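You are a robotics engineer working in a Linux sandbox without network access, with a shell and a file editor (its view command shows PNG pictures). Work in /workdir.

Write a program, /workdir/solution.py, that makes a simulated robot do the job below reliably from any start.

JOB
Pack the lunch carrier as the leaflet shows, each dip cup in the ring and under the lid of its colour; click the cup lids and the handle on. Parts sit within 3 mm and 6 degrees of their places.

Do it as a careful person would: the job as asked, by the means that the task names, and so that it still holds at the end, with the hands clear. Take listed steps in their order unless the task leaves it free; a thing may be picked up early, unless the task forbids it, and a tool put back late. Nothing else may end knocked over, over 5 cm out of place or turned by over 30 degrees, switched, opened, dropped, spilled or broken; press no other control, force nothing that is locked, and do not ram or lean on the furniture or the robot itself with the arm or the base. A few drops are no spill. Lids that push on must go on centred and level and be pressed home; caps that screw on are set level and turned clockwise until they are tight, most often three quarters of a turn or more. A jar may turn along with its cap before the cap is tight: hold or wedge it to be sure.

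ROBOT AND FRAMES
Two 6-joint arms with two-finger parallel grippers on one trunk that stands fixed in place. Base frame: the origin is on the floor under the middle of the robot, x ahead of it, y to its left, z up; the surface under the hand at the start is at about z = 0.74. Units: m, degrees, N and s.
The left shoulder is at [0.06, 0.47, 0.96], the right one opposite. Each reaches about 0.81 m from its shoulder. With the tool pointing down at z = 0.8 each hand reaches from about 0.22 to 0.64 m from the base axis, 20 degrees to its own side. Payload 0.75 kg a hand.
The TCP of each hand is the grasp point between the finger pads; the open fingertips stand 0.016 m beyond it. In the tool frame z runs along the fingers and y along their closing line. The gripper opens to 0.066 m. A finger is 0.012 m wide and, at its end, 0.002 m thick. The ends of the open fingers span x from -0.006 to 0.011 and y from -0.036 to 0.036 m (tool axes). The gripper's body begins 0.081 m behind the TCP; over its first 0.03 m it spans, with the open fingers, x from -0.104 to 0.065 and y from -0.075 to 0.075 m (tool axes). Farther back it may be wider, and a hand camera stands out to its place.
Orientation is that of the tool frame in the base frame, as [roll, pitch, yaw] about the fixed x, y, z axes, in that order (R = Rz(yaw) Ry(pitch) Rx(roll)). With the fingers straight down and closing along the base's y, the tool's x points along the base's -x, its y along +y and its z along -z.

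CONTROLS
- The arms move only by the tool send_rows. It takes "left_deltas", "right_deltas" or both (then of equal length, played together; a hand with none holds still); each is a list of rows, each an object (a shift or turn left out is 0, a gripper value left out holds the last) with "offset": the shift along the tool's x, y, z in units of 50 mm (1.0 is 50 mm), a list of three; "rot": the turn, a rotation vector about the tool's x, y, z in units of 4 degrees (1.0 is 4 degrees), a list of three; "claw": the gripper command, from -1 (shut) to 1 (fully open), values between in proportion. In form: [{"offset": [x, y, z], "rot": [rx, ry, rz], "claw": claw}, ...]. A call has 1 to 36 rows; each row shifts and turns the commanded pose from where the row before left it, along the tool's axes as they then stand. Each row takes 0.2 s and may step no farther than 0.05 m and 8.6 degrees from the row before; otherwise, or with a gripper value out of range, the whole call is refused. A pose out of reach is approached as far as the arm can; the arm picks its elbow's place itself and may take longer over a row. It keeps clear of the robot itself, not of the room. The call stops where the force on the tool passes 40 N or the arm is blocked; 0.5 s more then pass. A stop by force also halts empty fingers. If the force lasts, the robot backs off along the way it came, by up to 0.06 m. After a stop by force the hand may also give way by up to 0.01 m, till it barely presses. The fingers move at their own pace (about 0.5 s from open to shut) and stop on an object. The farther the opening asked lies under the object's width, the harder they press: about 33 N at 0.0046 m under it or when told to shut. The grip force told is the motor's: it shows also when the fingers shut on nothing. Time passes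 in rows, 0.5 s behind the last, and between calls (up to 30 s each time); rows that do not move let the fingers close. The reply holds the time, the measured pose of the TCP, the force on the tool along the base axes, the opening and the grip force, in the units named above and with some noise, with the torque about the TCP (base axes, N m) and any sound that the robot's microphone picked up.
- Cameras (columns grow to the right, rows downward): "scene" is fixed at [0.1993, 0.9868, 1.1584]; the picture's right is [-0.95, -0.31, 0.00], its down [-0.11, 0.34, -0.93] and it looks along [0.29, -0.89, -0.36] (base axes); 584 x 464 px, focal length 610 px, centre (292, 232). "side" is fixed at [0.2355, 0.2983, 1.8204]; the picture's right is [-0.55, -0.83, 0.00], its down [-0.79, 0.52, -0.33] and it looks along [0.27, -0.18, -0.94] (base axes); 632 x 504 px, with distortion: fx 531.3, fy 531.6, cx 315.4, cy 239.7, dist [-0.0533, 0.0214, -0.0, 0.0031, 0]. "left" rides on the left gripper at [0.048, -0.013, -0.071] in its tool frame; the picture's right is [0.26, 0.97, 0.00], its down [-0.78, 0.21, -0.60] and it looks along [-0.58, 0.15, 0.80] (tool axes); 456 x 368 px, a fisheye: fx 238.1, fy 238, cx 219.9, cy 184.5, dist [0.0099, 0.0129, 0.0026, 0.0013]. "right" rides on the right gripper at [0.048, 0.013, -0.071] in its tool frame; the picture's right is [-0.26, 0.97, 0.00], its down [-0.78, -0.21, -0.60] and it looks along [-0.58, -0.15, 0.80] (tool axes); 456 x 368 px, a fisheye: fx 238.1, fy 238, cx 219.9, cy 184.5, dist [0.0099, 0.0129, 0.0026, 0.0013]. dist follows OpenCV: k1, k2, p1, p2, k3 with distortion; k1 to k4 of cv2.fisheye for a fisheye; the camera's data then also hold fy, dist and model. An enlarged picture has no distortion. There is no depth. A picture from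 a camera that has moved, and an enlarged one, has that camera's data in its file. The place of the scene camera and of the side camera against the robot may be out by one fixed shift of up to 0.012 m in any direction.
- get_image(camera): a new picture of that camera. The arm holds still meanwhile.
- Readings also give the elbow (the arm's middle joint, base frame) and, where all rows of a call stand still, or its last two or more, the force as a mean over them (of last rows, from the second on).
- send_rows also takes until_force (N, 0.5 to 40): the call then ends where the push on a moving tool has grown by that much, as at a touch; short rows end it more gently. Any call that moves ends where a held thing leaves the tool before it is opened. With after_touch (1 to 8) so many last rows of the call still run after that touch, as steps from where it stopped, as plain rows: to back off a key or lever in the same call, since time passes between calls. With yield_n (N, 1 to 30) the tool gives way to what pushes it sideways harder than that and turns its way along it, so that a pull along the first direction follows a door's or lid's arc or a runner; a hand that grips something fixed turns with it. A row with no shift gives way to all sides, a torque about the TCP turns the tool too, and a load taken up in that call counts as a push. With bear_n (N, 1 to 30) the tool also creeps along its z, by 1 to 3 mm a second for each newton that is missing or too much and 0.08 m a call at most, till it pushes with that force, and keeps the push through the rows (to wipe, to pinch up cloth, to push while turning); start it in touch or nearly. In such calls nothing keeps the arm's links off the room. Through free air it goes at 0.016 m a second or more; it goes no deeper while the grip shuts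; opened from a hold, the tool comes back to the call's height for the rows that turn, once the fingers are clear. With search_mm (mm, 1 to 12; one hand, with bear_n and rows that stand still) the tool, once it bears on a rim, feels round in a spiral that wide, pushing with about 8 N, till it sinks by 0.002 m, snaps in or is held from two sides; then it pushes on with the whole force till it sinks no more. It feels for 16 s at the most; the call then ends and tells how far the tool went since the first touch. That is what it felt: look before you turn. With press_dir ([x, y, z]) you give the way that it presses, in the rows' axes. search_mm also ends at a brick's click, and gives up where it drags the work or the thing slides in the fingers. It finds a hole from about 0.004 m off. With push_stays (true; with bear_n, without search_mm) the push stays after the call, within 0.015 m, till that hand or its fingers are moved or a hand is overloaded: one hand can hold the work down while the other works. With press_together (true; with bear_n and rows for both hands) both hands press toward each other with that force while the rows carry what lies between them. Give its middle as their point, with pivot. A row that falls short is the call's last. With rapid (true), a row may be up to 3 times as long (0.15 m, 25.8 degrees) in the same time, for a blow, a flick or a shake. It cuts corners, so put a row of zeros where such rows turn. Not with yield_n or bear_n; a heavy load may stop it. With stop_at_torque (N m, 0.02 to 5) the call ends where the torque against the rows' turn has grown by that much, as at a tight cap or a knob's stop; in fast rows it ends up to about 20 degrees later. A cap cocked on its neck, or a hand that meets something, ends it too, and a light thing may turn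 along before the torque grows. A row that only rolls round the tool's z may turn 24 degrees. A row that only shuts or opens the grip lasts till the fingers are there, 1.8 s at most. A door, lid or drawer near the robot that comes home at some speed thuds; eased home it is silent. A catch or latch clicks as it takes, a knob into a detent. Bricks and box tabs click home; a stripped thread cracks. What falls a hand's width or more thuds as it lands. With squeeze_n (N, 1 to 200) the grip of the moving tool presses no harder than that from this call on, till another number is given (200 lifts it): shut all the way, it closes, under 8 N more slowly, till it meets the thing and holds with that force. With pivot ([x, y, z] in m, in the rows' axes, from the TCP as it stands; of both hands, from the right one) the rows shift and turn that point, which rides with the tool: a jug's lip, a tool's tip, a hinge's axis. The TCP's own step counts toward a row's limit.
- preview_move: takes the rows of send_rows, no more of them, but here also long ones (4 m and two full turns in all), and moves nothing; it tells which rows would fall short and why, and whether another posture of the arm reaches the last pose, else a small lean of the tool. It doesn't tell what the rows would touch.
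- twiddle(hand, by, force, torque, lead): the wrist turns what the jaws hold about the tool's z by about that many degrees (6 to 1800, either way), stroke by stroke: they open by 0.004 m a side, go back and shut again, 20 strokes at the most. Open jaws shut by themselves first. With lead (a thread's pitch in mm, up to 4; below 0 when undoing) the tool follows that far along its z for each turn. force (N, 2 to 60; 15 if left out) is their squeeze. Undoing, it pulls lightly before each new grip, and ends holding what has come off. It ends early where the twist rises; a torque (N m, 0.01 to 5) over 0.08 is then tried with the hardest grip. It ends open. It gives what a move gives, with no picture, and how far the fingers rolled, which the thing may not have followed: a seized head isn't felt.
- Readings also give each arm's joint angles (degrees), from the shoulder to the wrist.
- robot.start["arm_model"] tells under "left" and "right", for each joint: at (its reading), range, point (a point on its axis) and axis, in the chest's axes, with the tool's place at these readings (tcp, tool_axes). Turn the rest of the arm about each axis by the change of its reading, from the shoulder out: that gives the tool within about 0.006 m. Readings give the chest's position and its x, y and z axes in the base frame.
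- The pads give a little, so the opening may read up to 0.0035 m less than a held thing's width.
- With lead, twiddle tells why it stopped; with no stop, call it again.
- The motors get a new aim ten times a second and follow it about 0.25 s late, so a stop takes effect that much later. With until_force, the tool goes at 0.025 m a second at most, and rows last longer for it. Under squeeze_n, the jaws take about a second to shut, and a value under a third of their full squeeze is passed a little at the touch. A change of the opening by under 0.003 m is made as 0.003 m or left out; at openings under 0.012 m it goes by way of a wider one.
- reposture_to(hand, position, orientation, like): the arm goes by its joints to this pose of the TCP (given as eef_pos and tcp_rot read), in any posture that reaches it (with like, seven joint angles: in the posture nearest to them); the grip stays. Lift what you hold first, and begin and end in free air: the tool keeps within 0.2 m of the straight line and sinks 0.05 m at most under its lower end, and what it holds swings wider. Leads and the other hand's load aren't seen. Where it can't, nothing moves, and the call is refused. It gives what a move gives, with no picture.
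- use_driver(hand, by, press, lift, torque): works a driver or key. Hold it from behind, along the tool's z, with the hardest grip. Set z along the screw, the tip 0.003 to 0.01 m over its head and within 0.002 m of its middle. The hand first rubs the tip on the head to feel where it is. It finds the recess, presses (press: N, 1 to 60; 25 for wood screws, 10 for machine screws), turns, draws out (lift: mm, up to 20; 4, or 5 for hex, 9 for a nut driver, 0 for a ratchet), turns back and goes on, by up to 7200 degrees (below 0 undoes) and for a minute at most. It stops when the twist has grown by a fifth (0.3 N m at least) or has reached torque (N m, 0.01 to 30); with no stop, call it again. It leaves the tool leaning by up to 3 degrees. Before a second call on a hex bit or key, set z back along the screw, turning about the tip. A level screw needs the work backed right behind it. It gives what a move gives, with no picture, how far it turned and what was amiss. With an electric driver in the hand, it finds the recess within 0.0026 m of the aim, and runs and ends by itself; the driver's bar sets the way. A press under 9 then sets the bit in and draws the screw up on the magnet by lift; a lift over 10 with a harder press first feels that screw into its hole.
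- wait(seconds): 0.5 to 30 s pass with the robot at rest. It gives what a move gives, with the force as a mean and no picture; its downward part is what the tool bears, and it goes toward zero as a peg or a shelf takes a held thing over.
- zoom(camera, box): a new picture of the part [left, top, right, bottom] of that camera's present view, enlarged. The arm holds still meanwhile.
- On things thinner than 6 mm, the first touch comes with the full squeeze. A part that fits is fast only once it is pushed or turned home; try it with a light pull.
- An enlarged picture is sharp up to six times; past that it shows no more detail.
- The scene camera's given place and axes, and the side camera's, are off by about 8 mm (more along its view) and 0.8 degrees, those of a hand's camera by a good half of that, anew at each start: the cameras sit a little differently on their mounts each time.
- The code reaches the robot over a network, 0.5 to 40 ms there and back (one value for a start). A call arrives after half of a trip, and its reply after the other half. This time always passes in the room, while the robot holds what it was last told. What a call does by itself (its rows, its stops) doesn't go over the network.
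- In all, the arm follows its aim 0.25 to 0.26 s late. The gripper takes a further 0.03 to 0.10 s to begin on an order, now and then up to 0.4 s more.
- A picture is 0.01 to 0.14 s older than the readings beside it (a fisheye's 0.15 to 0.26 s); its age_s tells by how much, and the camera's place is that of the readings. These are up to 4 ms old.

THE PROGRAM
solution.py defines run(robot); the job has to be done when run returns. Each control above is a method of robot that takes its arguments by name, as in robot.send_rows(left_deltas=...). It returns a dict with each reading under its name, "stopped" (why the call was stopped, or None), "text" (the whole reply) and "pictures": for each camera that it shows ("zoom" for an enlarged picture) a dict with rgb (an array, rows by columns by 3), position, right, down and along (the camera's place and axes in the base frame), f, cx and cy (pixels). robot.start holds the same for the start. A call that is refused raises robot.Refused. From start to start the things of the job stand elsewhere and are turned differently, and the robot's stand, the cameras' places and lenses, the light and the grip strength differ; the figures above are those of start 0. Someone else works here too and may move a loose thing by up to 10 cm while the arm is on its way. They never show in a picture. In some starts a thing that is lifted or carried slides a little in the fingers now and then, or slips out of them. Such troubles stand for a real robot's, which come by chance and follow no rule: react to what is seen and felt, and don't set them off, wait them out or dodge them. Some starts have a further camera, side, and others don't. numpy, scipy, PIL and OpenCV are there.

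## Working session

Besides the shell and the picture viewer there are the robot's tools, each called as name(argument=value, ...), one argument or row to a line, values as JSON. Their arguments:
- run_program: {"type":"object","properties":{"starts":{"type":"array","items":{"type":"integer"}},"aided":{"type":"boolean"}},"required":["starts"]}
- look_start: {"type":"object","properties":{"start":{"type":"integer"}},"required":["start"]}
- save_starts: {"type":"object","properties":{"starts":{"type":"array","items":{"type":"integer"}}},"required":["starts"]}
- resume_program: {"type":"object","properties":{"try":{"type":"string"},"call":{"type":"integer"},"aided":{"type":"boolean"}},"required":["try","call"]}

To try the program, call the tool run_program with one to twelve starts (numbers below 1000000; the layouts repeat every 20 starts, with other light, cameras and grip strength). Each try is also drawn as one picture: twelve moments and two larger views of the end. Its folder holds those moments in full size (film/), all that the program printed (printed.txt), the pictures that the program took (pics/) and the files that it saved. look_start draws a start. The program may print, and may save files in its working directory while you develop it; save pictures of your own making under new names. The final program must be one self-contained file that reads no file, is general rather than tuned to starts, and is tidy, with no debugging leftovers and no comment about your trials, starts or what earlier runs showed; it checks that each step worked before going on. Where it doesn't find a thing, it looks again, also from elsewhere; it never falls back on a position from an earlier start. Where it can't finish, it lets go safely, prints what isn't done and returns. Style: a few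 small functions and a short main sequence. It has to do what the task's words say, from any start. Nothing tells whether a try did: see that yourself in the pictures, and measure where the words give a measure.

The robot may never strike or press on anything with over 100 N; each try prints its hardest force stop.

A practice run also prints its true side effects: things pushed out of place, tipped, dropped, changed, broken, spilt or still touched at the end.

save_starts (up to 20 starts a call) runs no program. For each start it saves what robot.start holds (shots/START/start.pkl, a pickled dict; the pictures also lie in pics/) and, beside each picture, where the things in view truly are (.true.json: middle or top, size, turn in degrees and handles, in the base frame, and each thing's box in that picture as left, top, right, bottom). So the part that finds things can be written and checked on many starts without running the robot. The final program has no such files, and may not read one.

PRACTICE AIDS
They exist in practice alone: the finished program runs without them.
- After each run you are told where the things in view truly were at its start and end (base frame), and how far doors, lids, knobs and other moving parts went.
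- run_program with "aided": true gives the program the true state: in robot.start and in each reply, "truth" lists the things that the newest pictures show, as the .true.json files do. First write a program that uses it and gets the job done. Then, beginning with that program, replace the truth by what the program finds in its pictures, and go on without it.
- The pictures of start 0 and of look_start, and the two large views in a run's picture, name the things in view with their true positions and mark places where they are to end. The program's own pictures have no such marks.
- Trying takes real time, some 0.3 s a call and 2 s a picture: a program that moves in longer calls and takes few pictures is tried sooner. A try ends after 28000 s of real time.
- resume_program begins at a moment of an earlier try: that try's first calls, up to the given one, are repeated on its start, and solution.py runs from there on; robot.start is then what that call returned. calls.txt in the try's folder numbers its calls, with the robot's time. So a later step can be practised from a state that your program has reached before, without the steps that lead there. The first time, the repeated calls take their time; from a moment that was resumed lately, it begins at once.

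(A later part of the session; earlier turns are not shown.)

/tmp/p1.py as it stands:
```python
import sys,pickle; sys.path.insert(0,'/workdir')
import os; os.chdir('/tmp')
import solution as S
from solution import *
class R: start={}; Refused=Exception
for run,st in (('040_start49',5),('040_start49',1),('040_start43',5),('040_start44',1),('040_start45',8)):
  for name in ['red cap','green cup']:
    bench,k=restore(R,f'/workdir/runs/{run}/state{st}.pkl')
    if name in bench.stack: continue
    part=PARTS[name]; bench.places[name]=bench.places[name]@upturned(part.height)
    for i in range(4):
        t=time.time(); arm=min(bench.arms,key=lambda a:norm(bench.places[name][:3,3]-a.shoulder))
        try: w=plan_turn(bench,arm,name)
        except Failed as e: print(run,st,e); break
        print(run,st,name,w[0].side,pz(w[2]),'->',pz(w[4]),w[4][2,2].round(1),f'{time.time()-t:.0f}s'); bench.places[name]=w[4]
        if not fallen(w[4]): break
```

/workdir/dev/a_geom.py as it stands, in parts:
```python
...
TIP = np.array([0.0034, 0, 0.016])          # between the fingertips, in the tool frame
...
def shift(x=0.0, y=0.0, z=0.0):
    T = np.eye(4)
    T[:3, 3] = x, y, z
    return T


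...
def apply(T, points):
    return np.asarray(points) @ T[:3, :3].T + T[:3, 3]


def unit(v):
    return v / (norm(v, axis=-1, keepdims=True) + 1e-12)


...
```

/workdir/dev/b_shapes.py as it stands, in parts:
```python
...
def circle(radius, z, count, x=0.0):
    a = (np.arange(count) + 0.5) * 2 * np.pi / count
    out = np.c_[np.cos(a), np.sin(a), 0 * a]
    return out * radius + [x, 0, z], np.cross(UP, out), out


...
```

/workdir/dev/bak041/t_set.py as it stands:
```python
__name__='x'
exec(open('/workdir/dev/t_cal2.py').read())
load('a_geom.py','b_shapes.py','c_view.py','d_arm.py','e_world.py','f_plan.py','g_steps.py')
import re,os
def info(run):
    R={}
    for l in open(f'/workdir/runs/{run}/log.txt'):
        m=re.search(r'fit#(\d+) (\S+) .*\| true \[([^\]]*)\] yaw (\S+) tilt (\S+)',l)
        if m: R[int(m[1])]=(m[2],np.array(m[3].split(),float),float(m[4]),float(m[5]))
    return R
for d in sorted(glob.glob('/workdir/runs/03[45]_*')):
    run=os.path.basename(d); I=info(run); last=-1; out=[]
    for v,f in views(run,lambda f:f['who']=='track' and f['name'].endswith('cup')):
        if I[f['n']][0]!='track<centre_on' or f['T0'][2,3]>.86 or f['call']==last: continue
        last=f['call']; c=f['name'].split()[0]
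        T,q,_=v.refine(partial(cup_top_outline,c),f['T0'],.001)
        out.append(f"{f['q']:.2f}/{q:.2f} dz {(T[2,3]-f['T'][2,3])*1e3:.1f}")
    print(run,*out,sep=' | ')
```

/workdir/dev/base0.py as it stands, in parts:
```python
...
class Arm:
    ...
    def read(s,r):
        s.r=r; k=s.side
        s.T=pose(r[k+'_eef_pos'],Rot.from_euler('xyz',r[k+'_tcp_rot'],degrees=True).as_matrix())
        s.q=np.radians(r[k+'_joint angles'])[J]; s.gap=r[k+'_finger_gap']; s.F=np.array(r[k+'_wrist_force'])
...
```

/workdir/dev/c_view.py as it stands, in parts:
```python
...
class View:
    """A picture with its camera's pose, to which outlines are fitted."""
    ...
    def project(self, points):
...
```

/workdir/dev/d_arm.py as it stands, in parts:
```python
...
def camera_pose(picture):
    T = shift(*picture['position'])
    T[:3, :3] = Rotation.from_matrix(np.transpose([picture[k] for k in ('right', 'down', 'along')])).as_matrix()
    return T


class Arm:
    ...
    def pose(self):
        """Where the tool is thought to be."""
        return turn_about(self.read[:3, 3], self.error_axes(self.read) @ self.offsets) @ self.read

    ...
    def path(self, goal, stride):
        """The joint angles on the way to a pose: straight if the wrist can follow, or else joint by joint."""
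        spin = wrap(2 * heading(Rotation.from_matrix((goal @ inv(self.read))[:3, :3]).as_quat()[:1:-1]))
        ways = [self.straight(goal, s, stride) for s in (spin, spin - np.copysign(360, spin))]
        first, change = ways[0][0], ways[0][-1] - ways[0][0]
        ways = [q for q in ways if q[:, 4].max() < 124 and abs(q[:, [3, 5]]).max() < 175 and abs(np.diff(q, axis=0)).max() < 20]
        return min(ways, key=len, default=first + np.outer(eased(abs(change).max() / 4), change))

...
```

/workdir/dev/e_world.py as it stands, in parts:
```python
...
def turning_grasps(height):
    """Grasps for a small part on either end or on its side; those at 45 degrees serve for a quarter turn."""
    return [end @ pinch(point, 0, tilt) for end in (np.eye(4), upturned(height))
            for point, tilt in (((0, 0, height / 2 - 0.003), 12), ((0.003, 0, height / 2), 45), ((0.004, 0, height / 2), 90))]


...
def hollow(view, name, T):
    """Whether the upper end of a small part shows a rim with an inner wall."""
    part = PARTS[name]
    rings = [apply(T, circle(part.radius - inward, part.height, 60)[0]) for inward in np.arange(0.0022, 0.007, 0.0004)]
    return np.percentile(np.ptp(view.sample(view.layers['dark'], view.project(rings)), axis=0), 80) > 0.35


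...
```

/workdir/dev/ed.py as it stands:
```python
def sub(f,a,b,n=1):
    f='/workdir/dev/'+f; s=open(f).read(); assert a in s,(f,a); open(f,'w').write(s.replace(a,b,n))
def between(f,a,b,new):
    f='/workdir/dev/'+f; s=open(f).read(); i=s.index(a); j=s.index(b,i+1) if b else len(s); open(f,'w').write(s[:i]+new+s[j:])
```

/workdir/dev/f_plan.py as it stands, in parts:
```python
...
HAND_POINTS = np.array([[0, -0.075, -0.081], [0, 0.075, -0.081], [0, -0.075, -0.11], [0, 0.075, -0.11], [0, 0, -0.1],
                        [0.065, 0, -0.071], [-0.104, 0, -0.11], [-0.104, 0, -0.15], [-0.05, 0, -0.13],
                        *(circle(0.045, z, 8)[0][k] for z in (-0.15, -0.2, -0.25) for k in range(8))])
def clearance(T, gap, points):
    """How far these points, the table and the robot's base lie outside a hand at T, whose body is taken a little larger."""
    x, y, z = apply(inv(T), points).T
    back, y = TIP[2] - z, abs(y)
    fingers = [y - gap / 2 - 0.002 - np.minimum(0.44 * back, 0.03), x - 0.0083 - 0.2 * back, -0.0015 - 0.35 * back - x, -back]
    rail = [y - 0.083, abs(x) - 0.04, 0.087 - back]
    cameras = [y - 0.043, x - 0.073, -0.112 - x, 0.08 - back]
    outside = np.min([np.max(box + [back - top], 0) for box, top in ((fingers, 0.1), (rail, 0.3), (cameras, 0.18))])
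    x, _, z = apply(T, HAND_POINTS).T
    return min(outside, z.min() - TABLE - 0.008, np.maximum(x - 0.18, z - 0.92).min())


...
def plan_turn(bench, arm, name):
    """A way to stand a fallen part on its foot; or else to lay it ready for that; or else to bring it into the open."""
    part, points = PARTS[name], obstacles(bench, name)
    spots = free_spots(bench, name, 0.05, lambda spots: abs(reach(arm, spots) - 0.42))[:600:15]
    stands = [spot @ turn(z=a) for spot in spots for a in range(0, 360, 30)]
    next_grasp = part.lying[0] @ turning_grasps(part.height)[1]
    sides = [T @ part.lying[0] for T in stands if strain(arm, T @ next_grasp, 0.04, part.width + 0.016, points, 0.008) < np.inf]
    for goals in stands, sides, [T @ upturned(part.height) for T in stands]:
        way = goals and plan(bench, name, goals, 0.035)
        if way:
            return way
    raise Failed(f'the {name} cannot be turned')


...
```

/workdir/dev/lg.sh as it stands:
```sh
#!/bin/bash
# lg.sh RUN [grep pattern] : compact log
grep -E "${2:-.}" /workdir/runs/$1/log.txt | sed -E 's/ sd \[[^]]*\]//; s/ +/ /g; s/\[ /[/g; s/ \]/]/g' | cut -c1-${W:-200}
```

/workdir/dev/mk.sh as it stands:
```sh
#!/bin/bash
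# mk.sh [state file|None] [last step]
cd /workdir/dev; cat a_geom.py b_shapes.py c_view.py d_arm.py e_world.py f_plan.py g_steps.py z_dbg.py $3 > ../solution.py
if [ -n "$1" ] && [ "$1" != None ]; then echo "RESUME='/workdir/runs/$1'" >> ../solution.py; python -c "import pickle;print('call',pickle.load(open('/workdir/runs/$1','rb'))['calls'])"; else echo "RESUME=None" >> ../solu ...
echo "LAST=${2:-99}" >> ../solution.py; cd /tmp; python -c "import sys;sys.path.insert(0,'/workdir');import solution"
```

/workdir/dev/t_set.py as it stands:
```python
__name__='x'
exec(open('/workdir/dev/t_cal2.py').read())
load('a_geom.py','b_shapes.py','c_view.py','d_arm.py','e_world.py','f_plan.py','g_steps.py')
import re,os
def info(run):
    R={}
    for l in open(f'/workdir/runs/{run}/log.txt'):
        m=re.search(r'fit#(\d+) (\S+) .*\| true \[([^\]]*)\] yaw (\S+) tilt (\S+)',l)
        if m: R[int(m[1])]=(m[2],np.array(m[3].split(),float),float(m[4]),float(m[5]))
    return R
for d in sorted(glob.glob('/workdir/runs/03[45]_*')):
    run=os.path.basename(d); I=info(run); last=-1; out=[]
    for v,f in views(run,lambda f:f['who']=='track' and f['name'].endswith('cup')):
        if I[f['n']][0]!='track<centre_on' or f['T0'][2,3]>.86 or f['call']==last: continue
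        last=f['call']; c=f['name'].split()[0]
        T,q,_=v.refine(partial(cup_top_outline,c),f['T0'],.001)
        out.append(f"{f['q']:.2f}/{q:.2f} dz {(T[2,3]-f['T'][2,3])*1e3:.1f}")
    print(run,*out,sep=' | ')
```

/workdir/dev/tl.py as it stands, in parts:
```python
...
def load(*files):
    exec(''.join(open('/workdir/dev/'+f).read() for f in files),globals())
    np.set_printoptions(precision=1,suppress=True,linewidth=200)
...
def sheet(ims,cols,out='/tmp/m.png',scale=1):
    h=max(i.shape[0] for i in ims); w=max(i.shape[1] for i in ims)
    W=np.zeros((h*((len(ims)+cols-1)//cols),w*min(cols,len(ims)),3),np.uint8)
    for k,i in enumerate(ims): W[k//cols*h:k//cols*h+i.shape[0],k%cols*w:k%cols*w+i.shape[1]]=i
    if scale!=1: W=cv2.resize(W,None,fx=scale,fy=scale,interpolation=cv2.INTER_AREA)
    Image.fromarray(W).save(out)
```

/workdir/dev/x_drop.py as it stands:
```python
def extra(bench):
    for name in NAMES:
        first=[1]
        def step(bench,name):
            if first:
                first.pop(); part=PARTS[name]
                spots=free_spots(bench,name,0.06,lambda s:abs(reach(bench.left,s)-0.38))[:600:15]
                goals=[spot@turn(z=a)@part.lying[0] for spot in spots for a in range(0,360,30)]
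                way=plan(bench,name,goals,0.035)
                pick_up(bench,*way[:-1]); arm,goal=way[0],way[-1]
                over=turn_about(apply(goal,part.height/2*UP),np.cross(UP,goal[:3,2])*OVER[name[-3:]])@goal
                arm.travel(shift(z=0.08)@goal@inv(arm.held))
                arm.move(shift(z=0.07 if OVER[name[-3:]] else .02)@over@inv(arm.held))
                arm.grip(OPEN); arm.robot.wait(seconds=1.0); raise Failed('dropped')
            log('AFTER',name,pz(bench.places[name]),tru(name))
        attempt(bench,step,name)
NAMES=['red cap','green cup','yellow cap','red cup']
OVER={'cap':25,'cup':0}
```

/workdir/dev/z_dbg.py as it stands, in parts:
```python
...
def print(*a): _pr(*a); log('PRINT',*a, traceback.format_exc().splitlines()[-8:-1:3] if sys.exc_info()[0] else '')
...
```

```bash
cd /workdir/dev; cat > /tmp/g1.py <<'E'
exec(open('/workdir/dev/t_set.py').read().split('for d in sorted')[0])
ims=[]
for s in range(20):
    f=f'/workdir/shots/{s}/start.pkl'
    if not os.path.exists(f): continue
    st=pickle.load(open(f,'rb')); p=st['pictures']['scene']; v=View(p,camera_pose(p))
    for side in 'left','right':
        T=shift(*st[side+'_eef_pos']); T[:3,:3]=Rotation.from_euler('xyz',st[side+'_tcp_rot'],degrees=True).as_matrix()
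        ray=unit(T[:3,3]-v.pose[:3,3]); px=v.project(apply(T,[[0,0,-.1]]))[0]
        if abs(ray@T[:3,1])>.85 and 60<px[1]<400 and 90<px[0]<500:
            k=3; im=cv2.resize(p['rgb'],None,fx=k,fy=k,interpolation=cv2.INTER_CUBIC); im=np.uint8(255*(im/255)**.6)
            for pts,c in (([[x,0,.016-b] for x in(-.112,.073) for b in np.arange(.08,.181,.01)]+[[x,0,.016-.08] for x in np.arange(-.112,.074,.01)],(255,0,0)),(HAND_POINTS[5:9],(0,255,0)),([TIP],(255,255,0))):
                for q in v.project(apply(T,pts)): cv2.circle(im,tuple(int(a) for a in (q+.5)*k),2,c,-1)
            x,y=(px*k).astype(int); ims.append(im[max(0,y-200):y+260,max(0,x-250):x+250]); print(s,side,ray@T[:3,1],px)
sheet(ims[:4],2)
E
OMP_NUM_THREADS=1 python /tmp/g1.py
```

```text
3 right 0.8723413354088424 [305.6  79.5]
10 right -0.9166277508057685 [447.1  82.9]
11 right -0.8758442938519616 [354.8  71.2]
```

View /tmp/m.png

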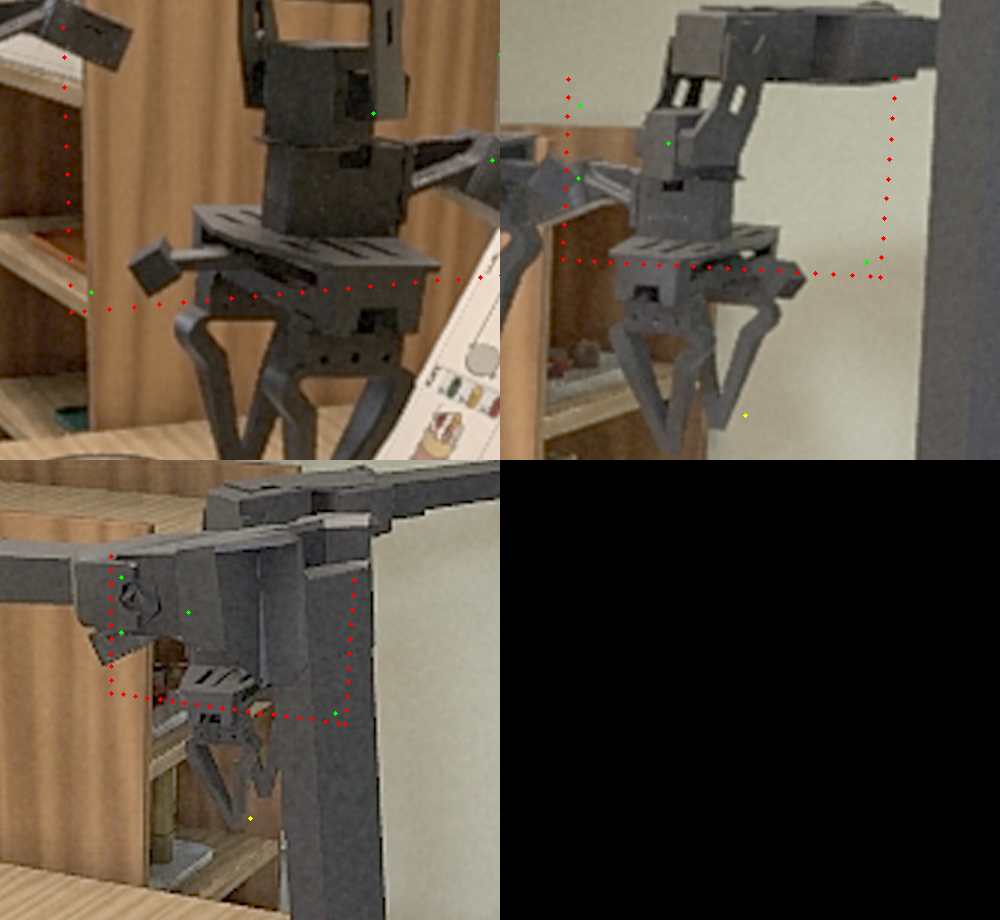

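```bash
cd /workdir/dev; python - <<'E'
from ed import *
sub('f_plan.py',"-0.112 - x, 0.08 - back]","-0.112 - x, 0.086 - 0.08 * x - back]")
sub('e_world.py',"((0.003, 0, height / 2), 45)","((0.002, 0, height / 2), 50)")
sub('e_world.py',"those at 45 degrees serve","the slanting ones serve")
sub('f_plan.py',"points, 0.008) < np.inf","points) < np.inf")
E
./mk.sh 040_start49/state5.pkl 5 x_drop.py; sed -i 's/range(4):/range(3):/' /tmp/p1.py
OMP_NUM_THREADS=1 python /tmp/p1.py | sed -E 's/ +/ /g; s/lean \[[^]]*\]//g'
```

```text
call 288
040_start49 5 red cap left [447.8 338.4 754.5] yaw -75.0  -> [385.7 479.3 763.7] yaw -30.0  0.0 5s
040_start49 5 red cap left [385.7 479.3 763.7] yaw -30.0  -> [510. 476.8 744. ] yaw -30.0  1.0 3s
040_start49 5 green cup left [481.1 399.5 768.9] yaw -45.0  -> [388.3 483.6 760.9] yaw -30.0  0.0 5s
040_start49 5 green cup left [388.3 483.6 760.9] yaw -30.0  -> [480. 456.8 744. ] yaw -30.0  1.0 4s
040_start49 1 red cap left [447.8 338.4 754.5] yaw 30.0  -> [375.7 224.3 759.7] yaw 30.0  0.0 4s
040_start49 1 red cap left [375.7 224.3 759.7] yaw 30.0  -> [340. 136.8 740. ] yaw -90.0  1.0 3s
040_start49 1 green cup left [479.5 243.5 771. ] yaw 15.0  -> [300. 250.3 756.9] yaw -90.0  0.0 4s
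040_start49 1 green cup left [300. 250.3 756.9] yaw -90.0  -> [330. 126.8 740. ] yaw -90.0  1.0 3s
040_start43 5 red cap left [393.1 281.8 754.5] yaw -90.0  -> [317.5 450.4 763.7] yaw -60.0  0.0 6s
040_start43 5 red cap left [317.5 450.4 763.7] yaw -60.0  -> [370. 476.1 744. ] yaw 60.0  1.0 4s
040_start43 5 green cup left [461.5 282.1 771. ] yaw -75.0  -> [313.3 467.8 760.9] yaw -60.0  0.0 6s
040_start43 5 green cup left [313.3 467.8 760.9] yaw -60.0  -> [460. 426.1 744. ] yaw 30.0  1.0 4s
040_start44 1 red cap left [435.5 250.8 754.5] yaw -75.0  -> [350. 331.8 754.5] yaw -60.0  -1.0 5s
040_start44 1 red cap left [350. 331.8 754.5] yaw 15.0  -> [350. 331.8 754.5] yaw -60.0  -1.0 5s
040_start44 1 red cap left [350. 331.8 754.5] yaw 15.0  -> [350. 331.8 754.5] yaw -60.0  -1.0 5s
040_start44 1 green cup left [512.5 281.8 771. ] yaw -30.0  -> [360. 321.8 771. ] yaw 0.0  -1.0 6s
040_start44 1 green cup left [360. 321.8 771. ] yaw -45.0  -> [360. 321.8 771. ] yaw 0.0  -1.0 7s
040_start44 1 green cup left [360. 321.8 771. ] yaw -45.0  -> [360. 321.8 771. ] yaw 0.0  -1.0 7s
040_start45 8 red cap left [482.2 257.2 754.5] yaw -60.0  -> [415.7 407.4 763.7] yaw 30.0  0.0 6s
040_start45 8 red cap left [415.7 407.4 763.7] yaw 30.0  -> [550. 419.9 744. ] yaw -30.0  1.0 4s
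```

resume_program(
  try="040_start49",
  call=288,
  aided=true,
)

```text
start 49: the program ran to its end; ended at 1066 s after 289 calls; force stops 0; side effects: none; picture: runs/044_start49/film.png
truly, at the start (base frame, m): carrier frame middle [0.495, 0.129, 0.824], turned -177.0 degrees; blue rice tin middle [0.4, 0.48, 0.769], turned -90.0 degrees; red adobo tin middle [0.56, 0.48, 0.769], turned -90.0 degrees; yellow dip tin middle [0.4, -0.095, 0.769], turned -90.0 degrees; red dip cup middle [0.556, 0.348, 0.757], turned 36.0 degrees; yellow dip cup middle [0.355, 0.32, 0.757], turned -162.0 degrees; green dip cup middle [0.481, 0.24, 0.754], turned 134.0 degrees; carrier lid middle [0.56, -0.09, 0.759], turned -90.0 degrees; red cup lid middle [0.447, 0.335, 0.749], turned -90.0 degrees; yellow cup lid middle [0.545, -0.238, 0.749], turned -90.0 degrees; green cup lid middle [0.605, -0.215, 0.749], turned -90.0 degrees; carrier handle middle [0.425, -0.24, 0.775], turned 0.0 degrees; carrier lid tray middle [0.48, -0.14, 0.748], turned -90.0 degrees; rice and adobo tray middle [0.48, 0.43, 0.746], turned -90.0 degrees
truly, at the end (base frame, m): carrier frame middle [0.351, 0.114, 0.824], turned -179.0 degrees; blue rice tin middle [0.351, 0.114, 0.772], turned -179.0 degrees; red adobo tin middle [0.351, 0.114, 0.817], turned -179.0 degrees; yellow dip tin middle [0.35, 0.113, 0.862], turned 1.0 degrees; red dip cup middle [0.535, 0.537, 0.758], turned -138.0 degrees; yellow dip cup middle [0.355, 0.32, 0.757], turned -162.0 degrees; green dip cup middle [0.495, 0.463, 0.758], turned -98.0 degrees; carrier lid middle [0.56, -0.09, 0.759], turned -90.0 degrees; red cup lid middle [0.42, 0.412, 0.749], turned -91.0 degrees; yellow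 cup lid middle [0.395, 0.536, 0.749], turned -165.0 degrees; green cup lid middle [0.35, 0.384, 0.749], turned 135.0 degrees; carrier handle middle [0.425, -0.24, 0.775], turned 0.0 degrees; rice and adobo tray middle [0.48, 0.43, 0.746], turned -90.0 degrees; carrier lid tray middle [0.48, -0.14, 0.748], turned -90.0 degrees; soy sauce cruet middle [0.75, 0.93, 0.91], turned -90.0 degrees; lunch carrier leaflet middle [0.763, 0.142, 0.873], turned -89.0 degrees
Trouble: the red cap has moved.
Trouble: dropped.
Trouble: dropped.
Trouble: dropped.
```

```bash
cd /workdir/dev; W=260 ./lg.sh 044_start49 "PRINT|plan.* start|HOLLOW|HEARD|STOPPED|AFTER|fit#" | sed -E 's/ moved \[[^]]*\]//; s/ foot.*//; s/ axis.*goal/ goal/; s/^\[([0-9]+) [0-9]+s\]/\1/' | cut -c1-150
```

```text
288 plan red cap 4.6s left start [447.8 338.4 744.] yaw -75.0 lean [-0. 0.] goal [394.3 449.3 763.7] yaw -150.0 lean [-28.6 49.6] clear 8 20
294 fit#1 examine<pick_up red cap q 0.80 [449.8 329.6 746.1] yaw -75.0 lean [0.7 0.7] | true [447. 335. 749.] yaw -90.0 tilt 0
297 fit#2 pick_up<step red cap q 0.15 [449.2 329.5 745.7] yaw -75.0 lean [-0.1 0.1] | true [420. 412. 749.] yaw -91.0 tilt 0
297 PRINT Trouble: the red cap has moved. [' step(bench, *arguments)', ' pick_up(bench,*way[:-1]); arm,goal=way[0],way[-1]', " raise Failed(f'the {nam
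307 fit#3 examine<scan red cap q 0.76 [421.6 417.4 739.3] yaw -0.0 lean [-0.8 0.3] | true [420. 412. 749.] yaw -91.0 tilt 0
311 fit#4 <genexpr><inspect q 0.61 [419.9 412.4 742.7] yaw -111.6 lean [-0.2 0.1] 
311 fit#5 <genexpr><inspect q 0.39 [415.8 417.3 741.2] yaw 150.5 lean [-28.9 -49.5] 
311 HOLLOW red cap False [9.4 12. 15.3] | true [420. 412. 749.] yaw -91.0 tilt 0
311 AFTER red cap [419.9 412.4 742.7] yaw -111.6 lean [-0.2 0.1] | true [420. 412. 749.] yaw -91.0 tilt 0
311 plan green cup 3.7s left start [481.1 399.5 741.9] yaw -45.0 lean [-0. 0.] goal [401.7 500.1 760.9] yaw 150.0 lean [28.6 49.6] clear 15 23
316 fit#6 examine<pick_up green cup q 0.84 [487.8 392.4 747.3] yaw -45.0 lean [1.5 3.2] | true [481. 399. 758.] yaw 164.0 tilt 0
319 fit#7 pick_up<step green cup q 0.82 [485.4 394.1 747.9] yaw -45.0 lean [0.2 0.6] | true [481. 399. 758.] yaw 164.0 tilt 0
330 PRINT Trouble: dropped. ['Traceback (most recent call last):', ' ~~~~^^^^^^^^^^^^^^^^^^^', ' ^^^^^^^^^^^^^^^^^^^^^^^']
342 fit#8 examine<scan green cup q 0.70 [336.3 549.4 742.6] yaw 0.0 lean [-0.1 -0.2] | true [337. 545. 757.] yaw -147.0 tilt 180
346 fit#9 <genexpr><inspect q 0.78 [336.8 544.3 743.] yaw -30.7 lean [-0.2 0.3] 
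346 fit#10 <genexpr><inspect q 0.38 [330.1 534.2 757.7] yaw -134.0 lean [42.1 -38.9] 
346 HOLLOW green cup False [8.6 10.8 13.2] | true [337. 545. 757.] yaw -147.0 tilt 180
346 plan green cup 1.7s left start [336.7 544.2 770.] yaw 149.3 lean [0.2 -0.3] goal [388.3 523.6 760.9] yaw -30.0 lean [-28.6 -49.6] clear 11 26
351 fit#11 examine<pick_up green cup q 0.79 [339.1 545.5 773.] yaw 149.7 lean [1.3 2.9] | true [337. 545. 757.] yaw -147.0 tilt 180
354 fit#12 pick_up<stand_up green cup q 0.80 [339.4 545.3 774.4] yaw 149.7 lean [1.3 2.9] | true [337. 545. 757.] yaw -147.0 tilt 180
362 fit#13 track<set_down green cup q 0.68 [389.6 525.6 804.2] yaw 81.3 lean [-29.6 -49.1] | true [395. 525. 805.] yaw -118.0 tilt 88
367 fit#14 examine<set_down green cup q 0.85 [390.8 523.8 763.2] yaw 149.7 lean [-28.9 -49.4] | true [396. 522. 761.] yaw -120.0 tilt 90
372 fit#15 <genexpr><inspect q 0.45 [400.8 525.7 723.] yaw -30.4 lean [0.2 -0.7] 
372 fit#16 <genexpr><inspect q 0.62 [383.9 529.3 759.5] yaw -29.7 lean [-28.4 -49.8] 
372 plan green cup 2.9s left start [383.9 529.3 759.5] yaw -29.7 lean [-28.4 -49.8] goal [500. 456.8 744.] yaw -30.0 lean [0. 0.] clear 22 18
377 fit#17 examine<pick_up green cup q 0.85 [385.4 529.6 762.1] yaw -29.4 lean [-28.2 -49.9] | true [396. 522. 761.] yaw -120.0 tilt 90
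380 fit#18 pick_up<stand_up green cup q 0.85 [385.7 529.5 763.] yaw -29.4 lean [-28.2 -49.9] | true [396. 522. 761.] yaw -120.0 tilt 90
388 fit#19 track<set_down green cup q 0.79 [503.3 456.9 788.6] yaw -29.8 lean [0.2 0.5] | true [497. 462. 800.] yaw -97.0 tilt 3
393 fit#20 examine<set_down green cup q 0.85 [501.8 458.1 747.8] yaw -30.0 lean [0.6 2.4] | true [494. 463. 758.] yaw -98.0 tilt 0
398 fit#21 <genexpr><inspect q 0.85 [494.4 463.2 743.3] yaw 166.6 lean [0. 0.5] 
398 fit#22 <genexpr><inspect q 0.35 [505.8 462.4 767.2] yaw 176.8 lean [3.2 57.2] 
398 HOLLOW green cup True [47.5 66.8 79.7] | true [494. 463. 758.] yaw -98.0 tilt 0
398 AFTER green cup [494.4 463.2 743.3] yaw 166.6 lean [0. 0.5] | true [494. 463. 758.] yaw -98.0 tilt 0
398 plan yellow cap 4.5s left start [481.8 546.3 744.6] yaw -75.0 lean [0. 0.] goal [394.3 494.3 763.7] yaw 150.0 lean [28.6 49.6] clear 9 23
403 fit#23 examine<pick_up yellow cap q 0.79 [482.7 545.2 745.7] yaw -75.0 lean [0.2 0.6] | true [481. 550. 749.] yaw -105.0 tilt 0
406 fit#24 pick_up<step yellow cap q 0.80 [482.5 545.2 746.3] yaw -75.0 lean [0.1 0.4] | true [481. 550. 749.] yaw -105.0 tilt 0
417 PRINT Trouble: dropped. ['Traceback (most recent call last):', ' ~~~~^^^^^^^^^^^^^^^^^^^', ' ^^^^^^^^^^^^^^^^^^^^^^^']
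429 fit#25 examine<scan yellow cap q 0.74 [340.6 531.1 743.4] yaw -108.3 lean [55. -9.1] | true [341. 527. 749.] yaw 0.0 tilt 180
430 fit#26 examine<scan yellow cap q 0.29 [714.2 243.2 751.3] yaw -0.0 lean [-1.9 0.6] | true [341. 527. 749.] yaw 0.0 tilt 180
431 fit#27 examine<scan yellow cap q 0.34 [706.3 243.1 757.2] yaw -9.7 lean [1.5 -56.9] | true [341. 527. 749.] yaw 0.0 tilt 180
434 fit#28 examine<scan yellow cap q 0.77 [337.2 537.7 731.3] yaw 0.0 lean [-1.4 -2.6] | true [341. 527. 749.] yaw 0.0 tilt 180
438 fit#29 <genexpr><inspect q 0.64 [343.2 529.5 735.4] yaw -27.5 lean [-0.7 0.] 
438 fit#30 <genexpr><inspect q 0.36 [336.1 523. 746.3] yaw -138.4 lean [38.3 -42.6] 
438 HOLLOW yellow cap True [48.6 88.4 119.2] | true [341. 527. 749.] yaw 0.0 tilt 180
438 plan yellow cap 1.0s left start [343.2 529.3 745.9] yaw -117.5 lean [0.7 -0.] goal [377.5 521.2 763.7] yaw -60.0 lean [-49.6 -28.6] clear 2 27
443 fit#31 examine<pick_up yellow cap q 0.83 [341.9 525. 756.7] yaw -117.2 lean [-1.2 0.5] | true [341. 527. 749.] yaw 0.0 tilt 180
446 fit#32 pick_up<stand_up yellow cap q 0.83 [341.8 524.9 757.4] yaw -117.2 lean [-1.3 0.5] | true [341. 527. 749.] yaw 0.0 tilt 180
455 fit#33 track<set_down yellow cap q 0.83 [378. 521.4 811.3] yaw -15.8 lean [-49.4 -29.] | true [378. 522. 810.] yaw -150.0 tilt 90
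460 fit#34 examine<set_down yellow cap q 0.81 [373.9 517.8 763.3] yaw 119.2 lean [-50. -28.] | true [373. 519. 763.] yaw -151.0 tilt 90
465 fit#35 <genexpr><inspect q 0.20 [379.9 512.3 733.8] yaw -60.8 lean [-0.2 -0.2] 
465 fit#36 <genexpr><inspect q 0.66 [370.1 523. 763.8] yaw 120.0 lean [-49.7 -28.5] 
465 plan yellow cap 2.4s left start [370.1 523. 763.8] yaw 120.0 lean [-49.7 -28.5] goal [400. 536.8 744.] yaw -60.0 lean [0. 0.] clear 12 10
470 fit#37 examine<pick_up yellow cap q 0.80 [371.9 525. 763.7] yaw 121.6 lean [-49.7 -28.6] | true [373. 519. 763.] yaw -151.0 tilt 90
473 fit#38 pick_up<stand_up yellow cap q 0.80 [372.1 524.9 765.1] yaw 121.3 lean [-49.7 -28.6] | true [373. 519. 763.] yaw -151.0 tilt 90
481 fit#39 track<set_down yellow cap q 0.74 [402.4 543.1 790.6] yaw -59.7 lean [-0.8 0.8] | true [400. 546. 793.] yaw -164.0 tilt 1
486 fit#40 examine<set_down yellow cap q 0.79 [399.7 531.2 747.3] yaw -60.0 lean [0.2 1.] | true [395. 536. 749.] yaw -165.0 tilt 0
491 fit#41 <genexpr><inspect q 0.59 [395.4 535.5 742.4] yaw 168.3 lean [-0.5 0.1] 
491 fit#42 <genexpr><inspect q 0.40 [397. 528.5 744.7] yaw 103.3 lean [56.1 11.5] 
491 HOLLOW yellow cap False [6.8 10.6 16.9] | true [395. 536. 749.] yaw -165.0 tilt 0
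491 AFTER yellow cap [395.4 535.5 742.4] yaw 168.3 lean [-0.5 0.1] | true [395. 536. 749.] yaw -165.0 tilt 0
491 plan red cup 4.2s left start [556.7 351.4 744.] yaw -0.0 lean [0. 0.] goal [366.8 465.2 760.9] yaw 120.0 lean [49.6 28.6] clear 12 15
496 fit#43 examine<pick_up red cup q 0.86 [565.8 348.7 748.7] yaw -0.0 lean [-0.2 2.2] | true [556. 348. 757.] yaw 36.0 tilt 0
499 fit#44 pick_up<step red cup q 0.84 [564.2 348.3 749.1] yaw -0.0 lean [-0. 0.5] | true [556. 348. 757.] yaw 36.0 tilt 0
510 PRINT Trouble: dropped. ['Traceback (most recent call last):', ' ~~~~^^^^^^^^^^^^^^^^^^^', ' ^^^^^^^^^^^^^^^^^^^^^^^']
521 fit#45 examine<scan red cup q 0.78 [334. 525.7 742.5] yaw -0.0 lean [1.2 -0.3] | true [334. 522. 757.] yaw -83.0 tilt 180
525 fit#46 <genexpr><inspect q 0.77 [333.6 521.3 743.3] yaw 75.0 lean [-0.1 -0.] 
525 fit#47 <genexpr><inspect q 0.38 [327.3 511.7 757.5] yaw 47.0 lean [41.8 -39.2] 
525 HOLLOW red cup False [6.5 10.6 14.2] | true [334. 522. 757.] yaw -83.0 tilt 180
525 plan red cup 1.4s left start [333.6 521.3 770.3] yaw 90.0 lean [0.1 0.] goal [473.3 528.5 760.9] yaw -60.0 lean [-49.6 -28.6] clear 3 21
530 fit#48 examine<pick_up red cup q 0.82 [338. 524.4 773.4] yaw 90.0 lean [3.7 0.2] | true [334. 522. 757.] yaw -83.0 tilt 180
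533 fit#49 pick_up<stand_up red cup q 0.78 [337.9 523.8 774.2] yaw 90.0 lean [3.7 0.1] | true [334. 522. 757.] yaw -83.0 tilt 180
541 fit#50 track<set_down red cup q 0.81 [475.3 528.3 804.9] yaw 115.1 lean [-49. -29.8] | true [481. 522. 804.] yaw 44.0 tilt 88
546 fit#51 examine<set_down red cup q 0.85 [470.1 527.5 762.3] yaw 118.5 lean [-50.3 -27.3] | true [475. 521. 761.] yaw -151.0 tilt 90
551 fit#52 <genexpr><inspect q 0.43 [479. 524.8 722.5] yaw -61.5 lean [1. -0.1] 
551 fit#53 <genexpr><inspect q 0.67 [467.7 531.7 760.1] yaw 119.9 lean [-49.7 -28.4] 
551 plan red cup 3.1s left start [467.7 531.7 760.1] yaw 119.9 lean [-49.7 -28.4] goal [540. 536.8 744.] yaw 30.0 lean [0. 0.] clear 7 11
556 fit#54 examine<pick_up red cup q 0.86 [468.7 533.2 761.4] yaw -60.6 lean [-49.9 -28.1] | true [475. 521. 761.] yaw -151.0 tilt 90
559 fit#55 pick_up<stand_up red cup q 0.85 [468.9 533.4 762.3] yaw -60.6 lean [-49.9 -28.1] | true [475. 521. 761.] yaw -151.0 tilt 90
567 fit#56 track<set_down red cup q 0.78 [542.1 534.3 791.6] yaw 29.8 lean [0.3 0.7] | true [536. 532. 801.] yaw -138.0 tilt 3
572 fit#57 examine<set_down red cup q 0.85 [542.7 540.3 748.7] yaw 30.0 lean [-1.1 2.3] | true [535. 537. 758.] yaw -138.0 tilt 0
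577 fit#58 <genexpr><inspect q 0.86 [535. 536.7 743.5] yaw -154.8 lean [-0.2 0.5] 
577 fit#59 <genexpr><inspect q 0.39 [547.5 551. 739.8] yaw -126.1 lean [-46.6 33.3] 
577 HOLLOW red cup True [32.4 43.5 57.6] | true [535. 537. 758.] yaw -138.0 tilt 0
577 AFTER red cup [535. 536.7 743.5] yaw -154.8 lean [-0.2 0.5] | true [535. 537. 758.] yaw -138.0 tilt 0
```

```bash
cd /workdir/dev; sed -i 's/axis=0), 80) > 0.35/axis=0), 80) > 0.28/' e_world.py; ./mk.sh
```

```text
(no output)
```

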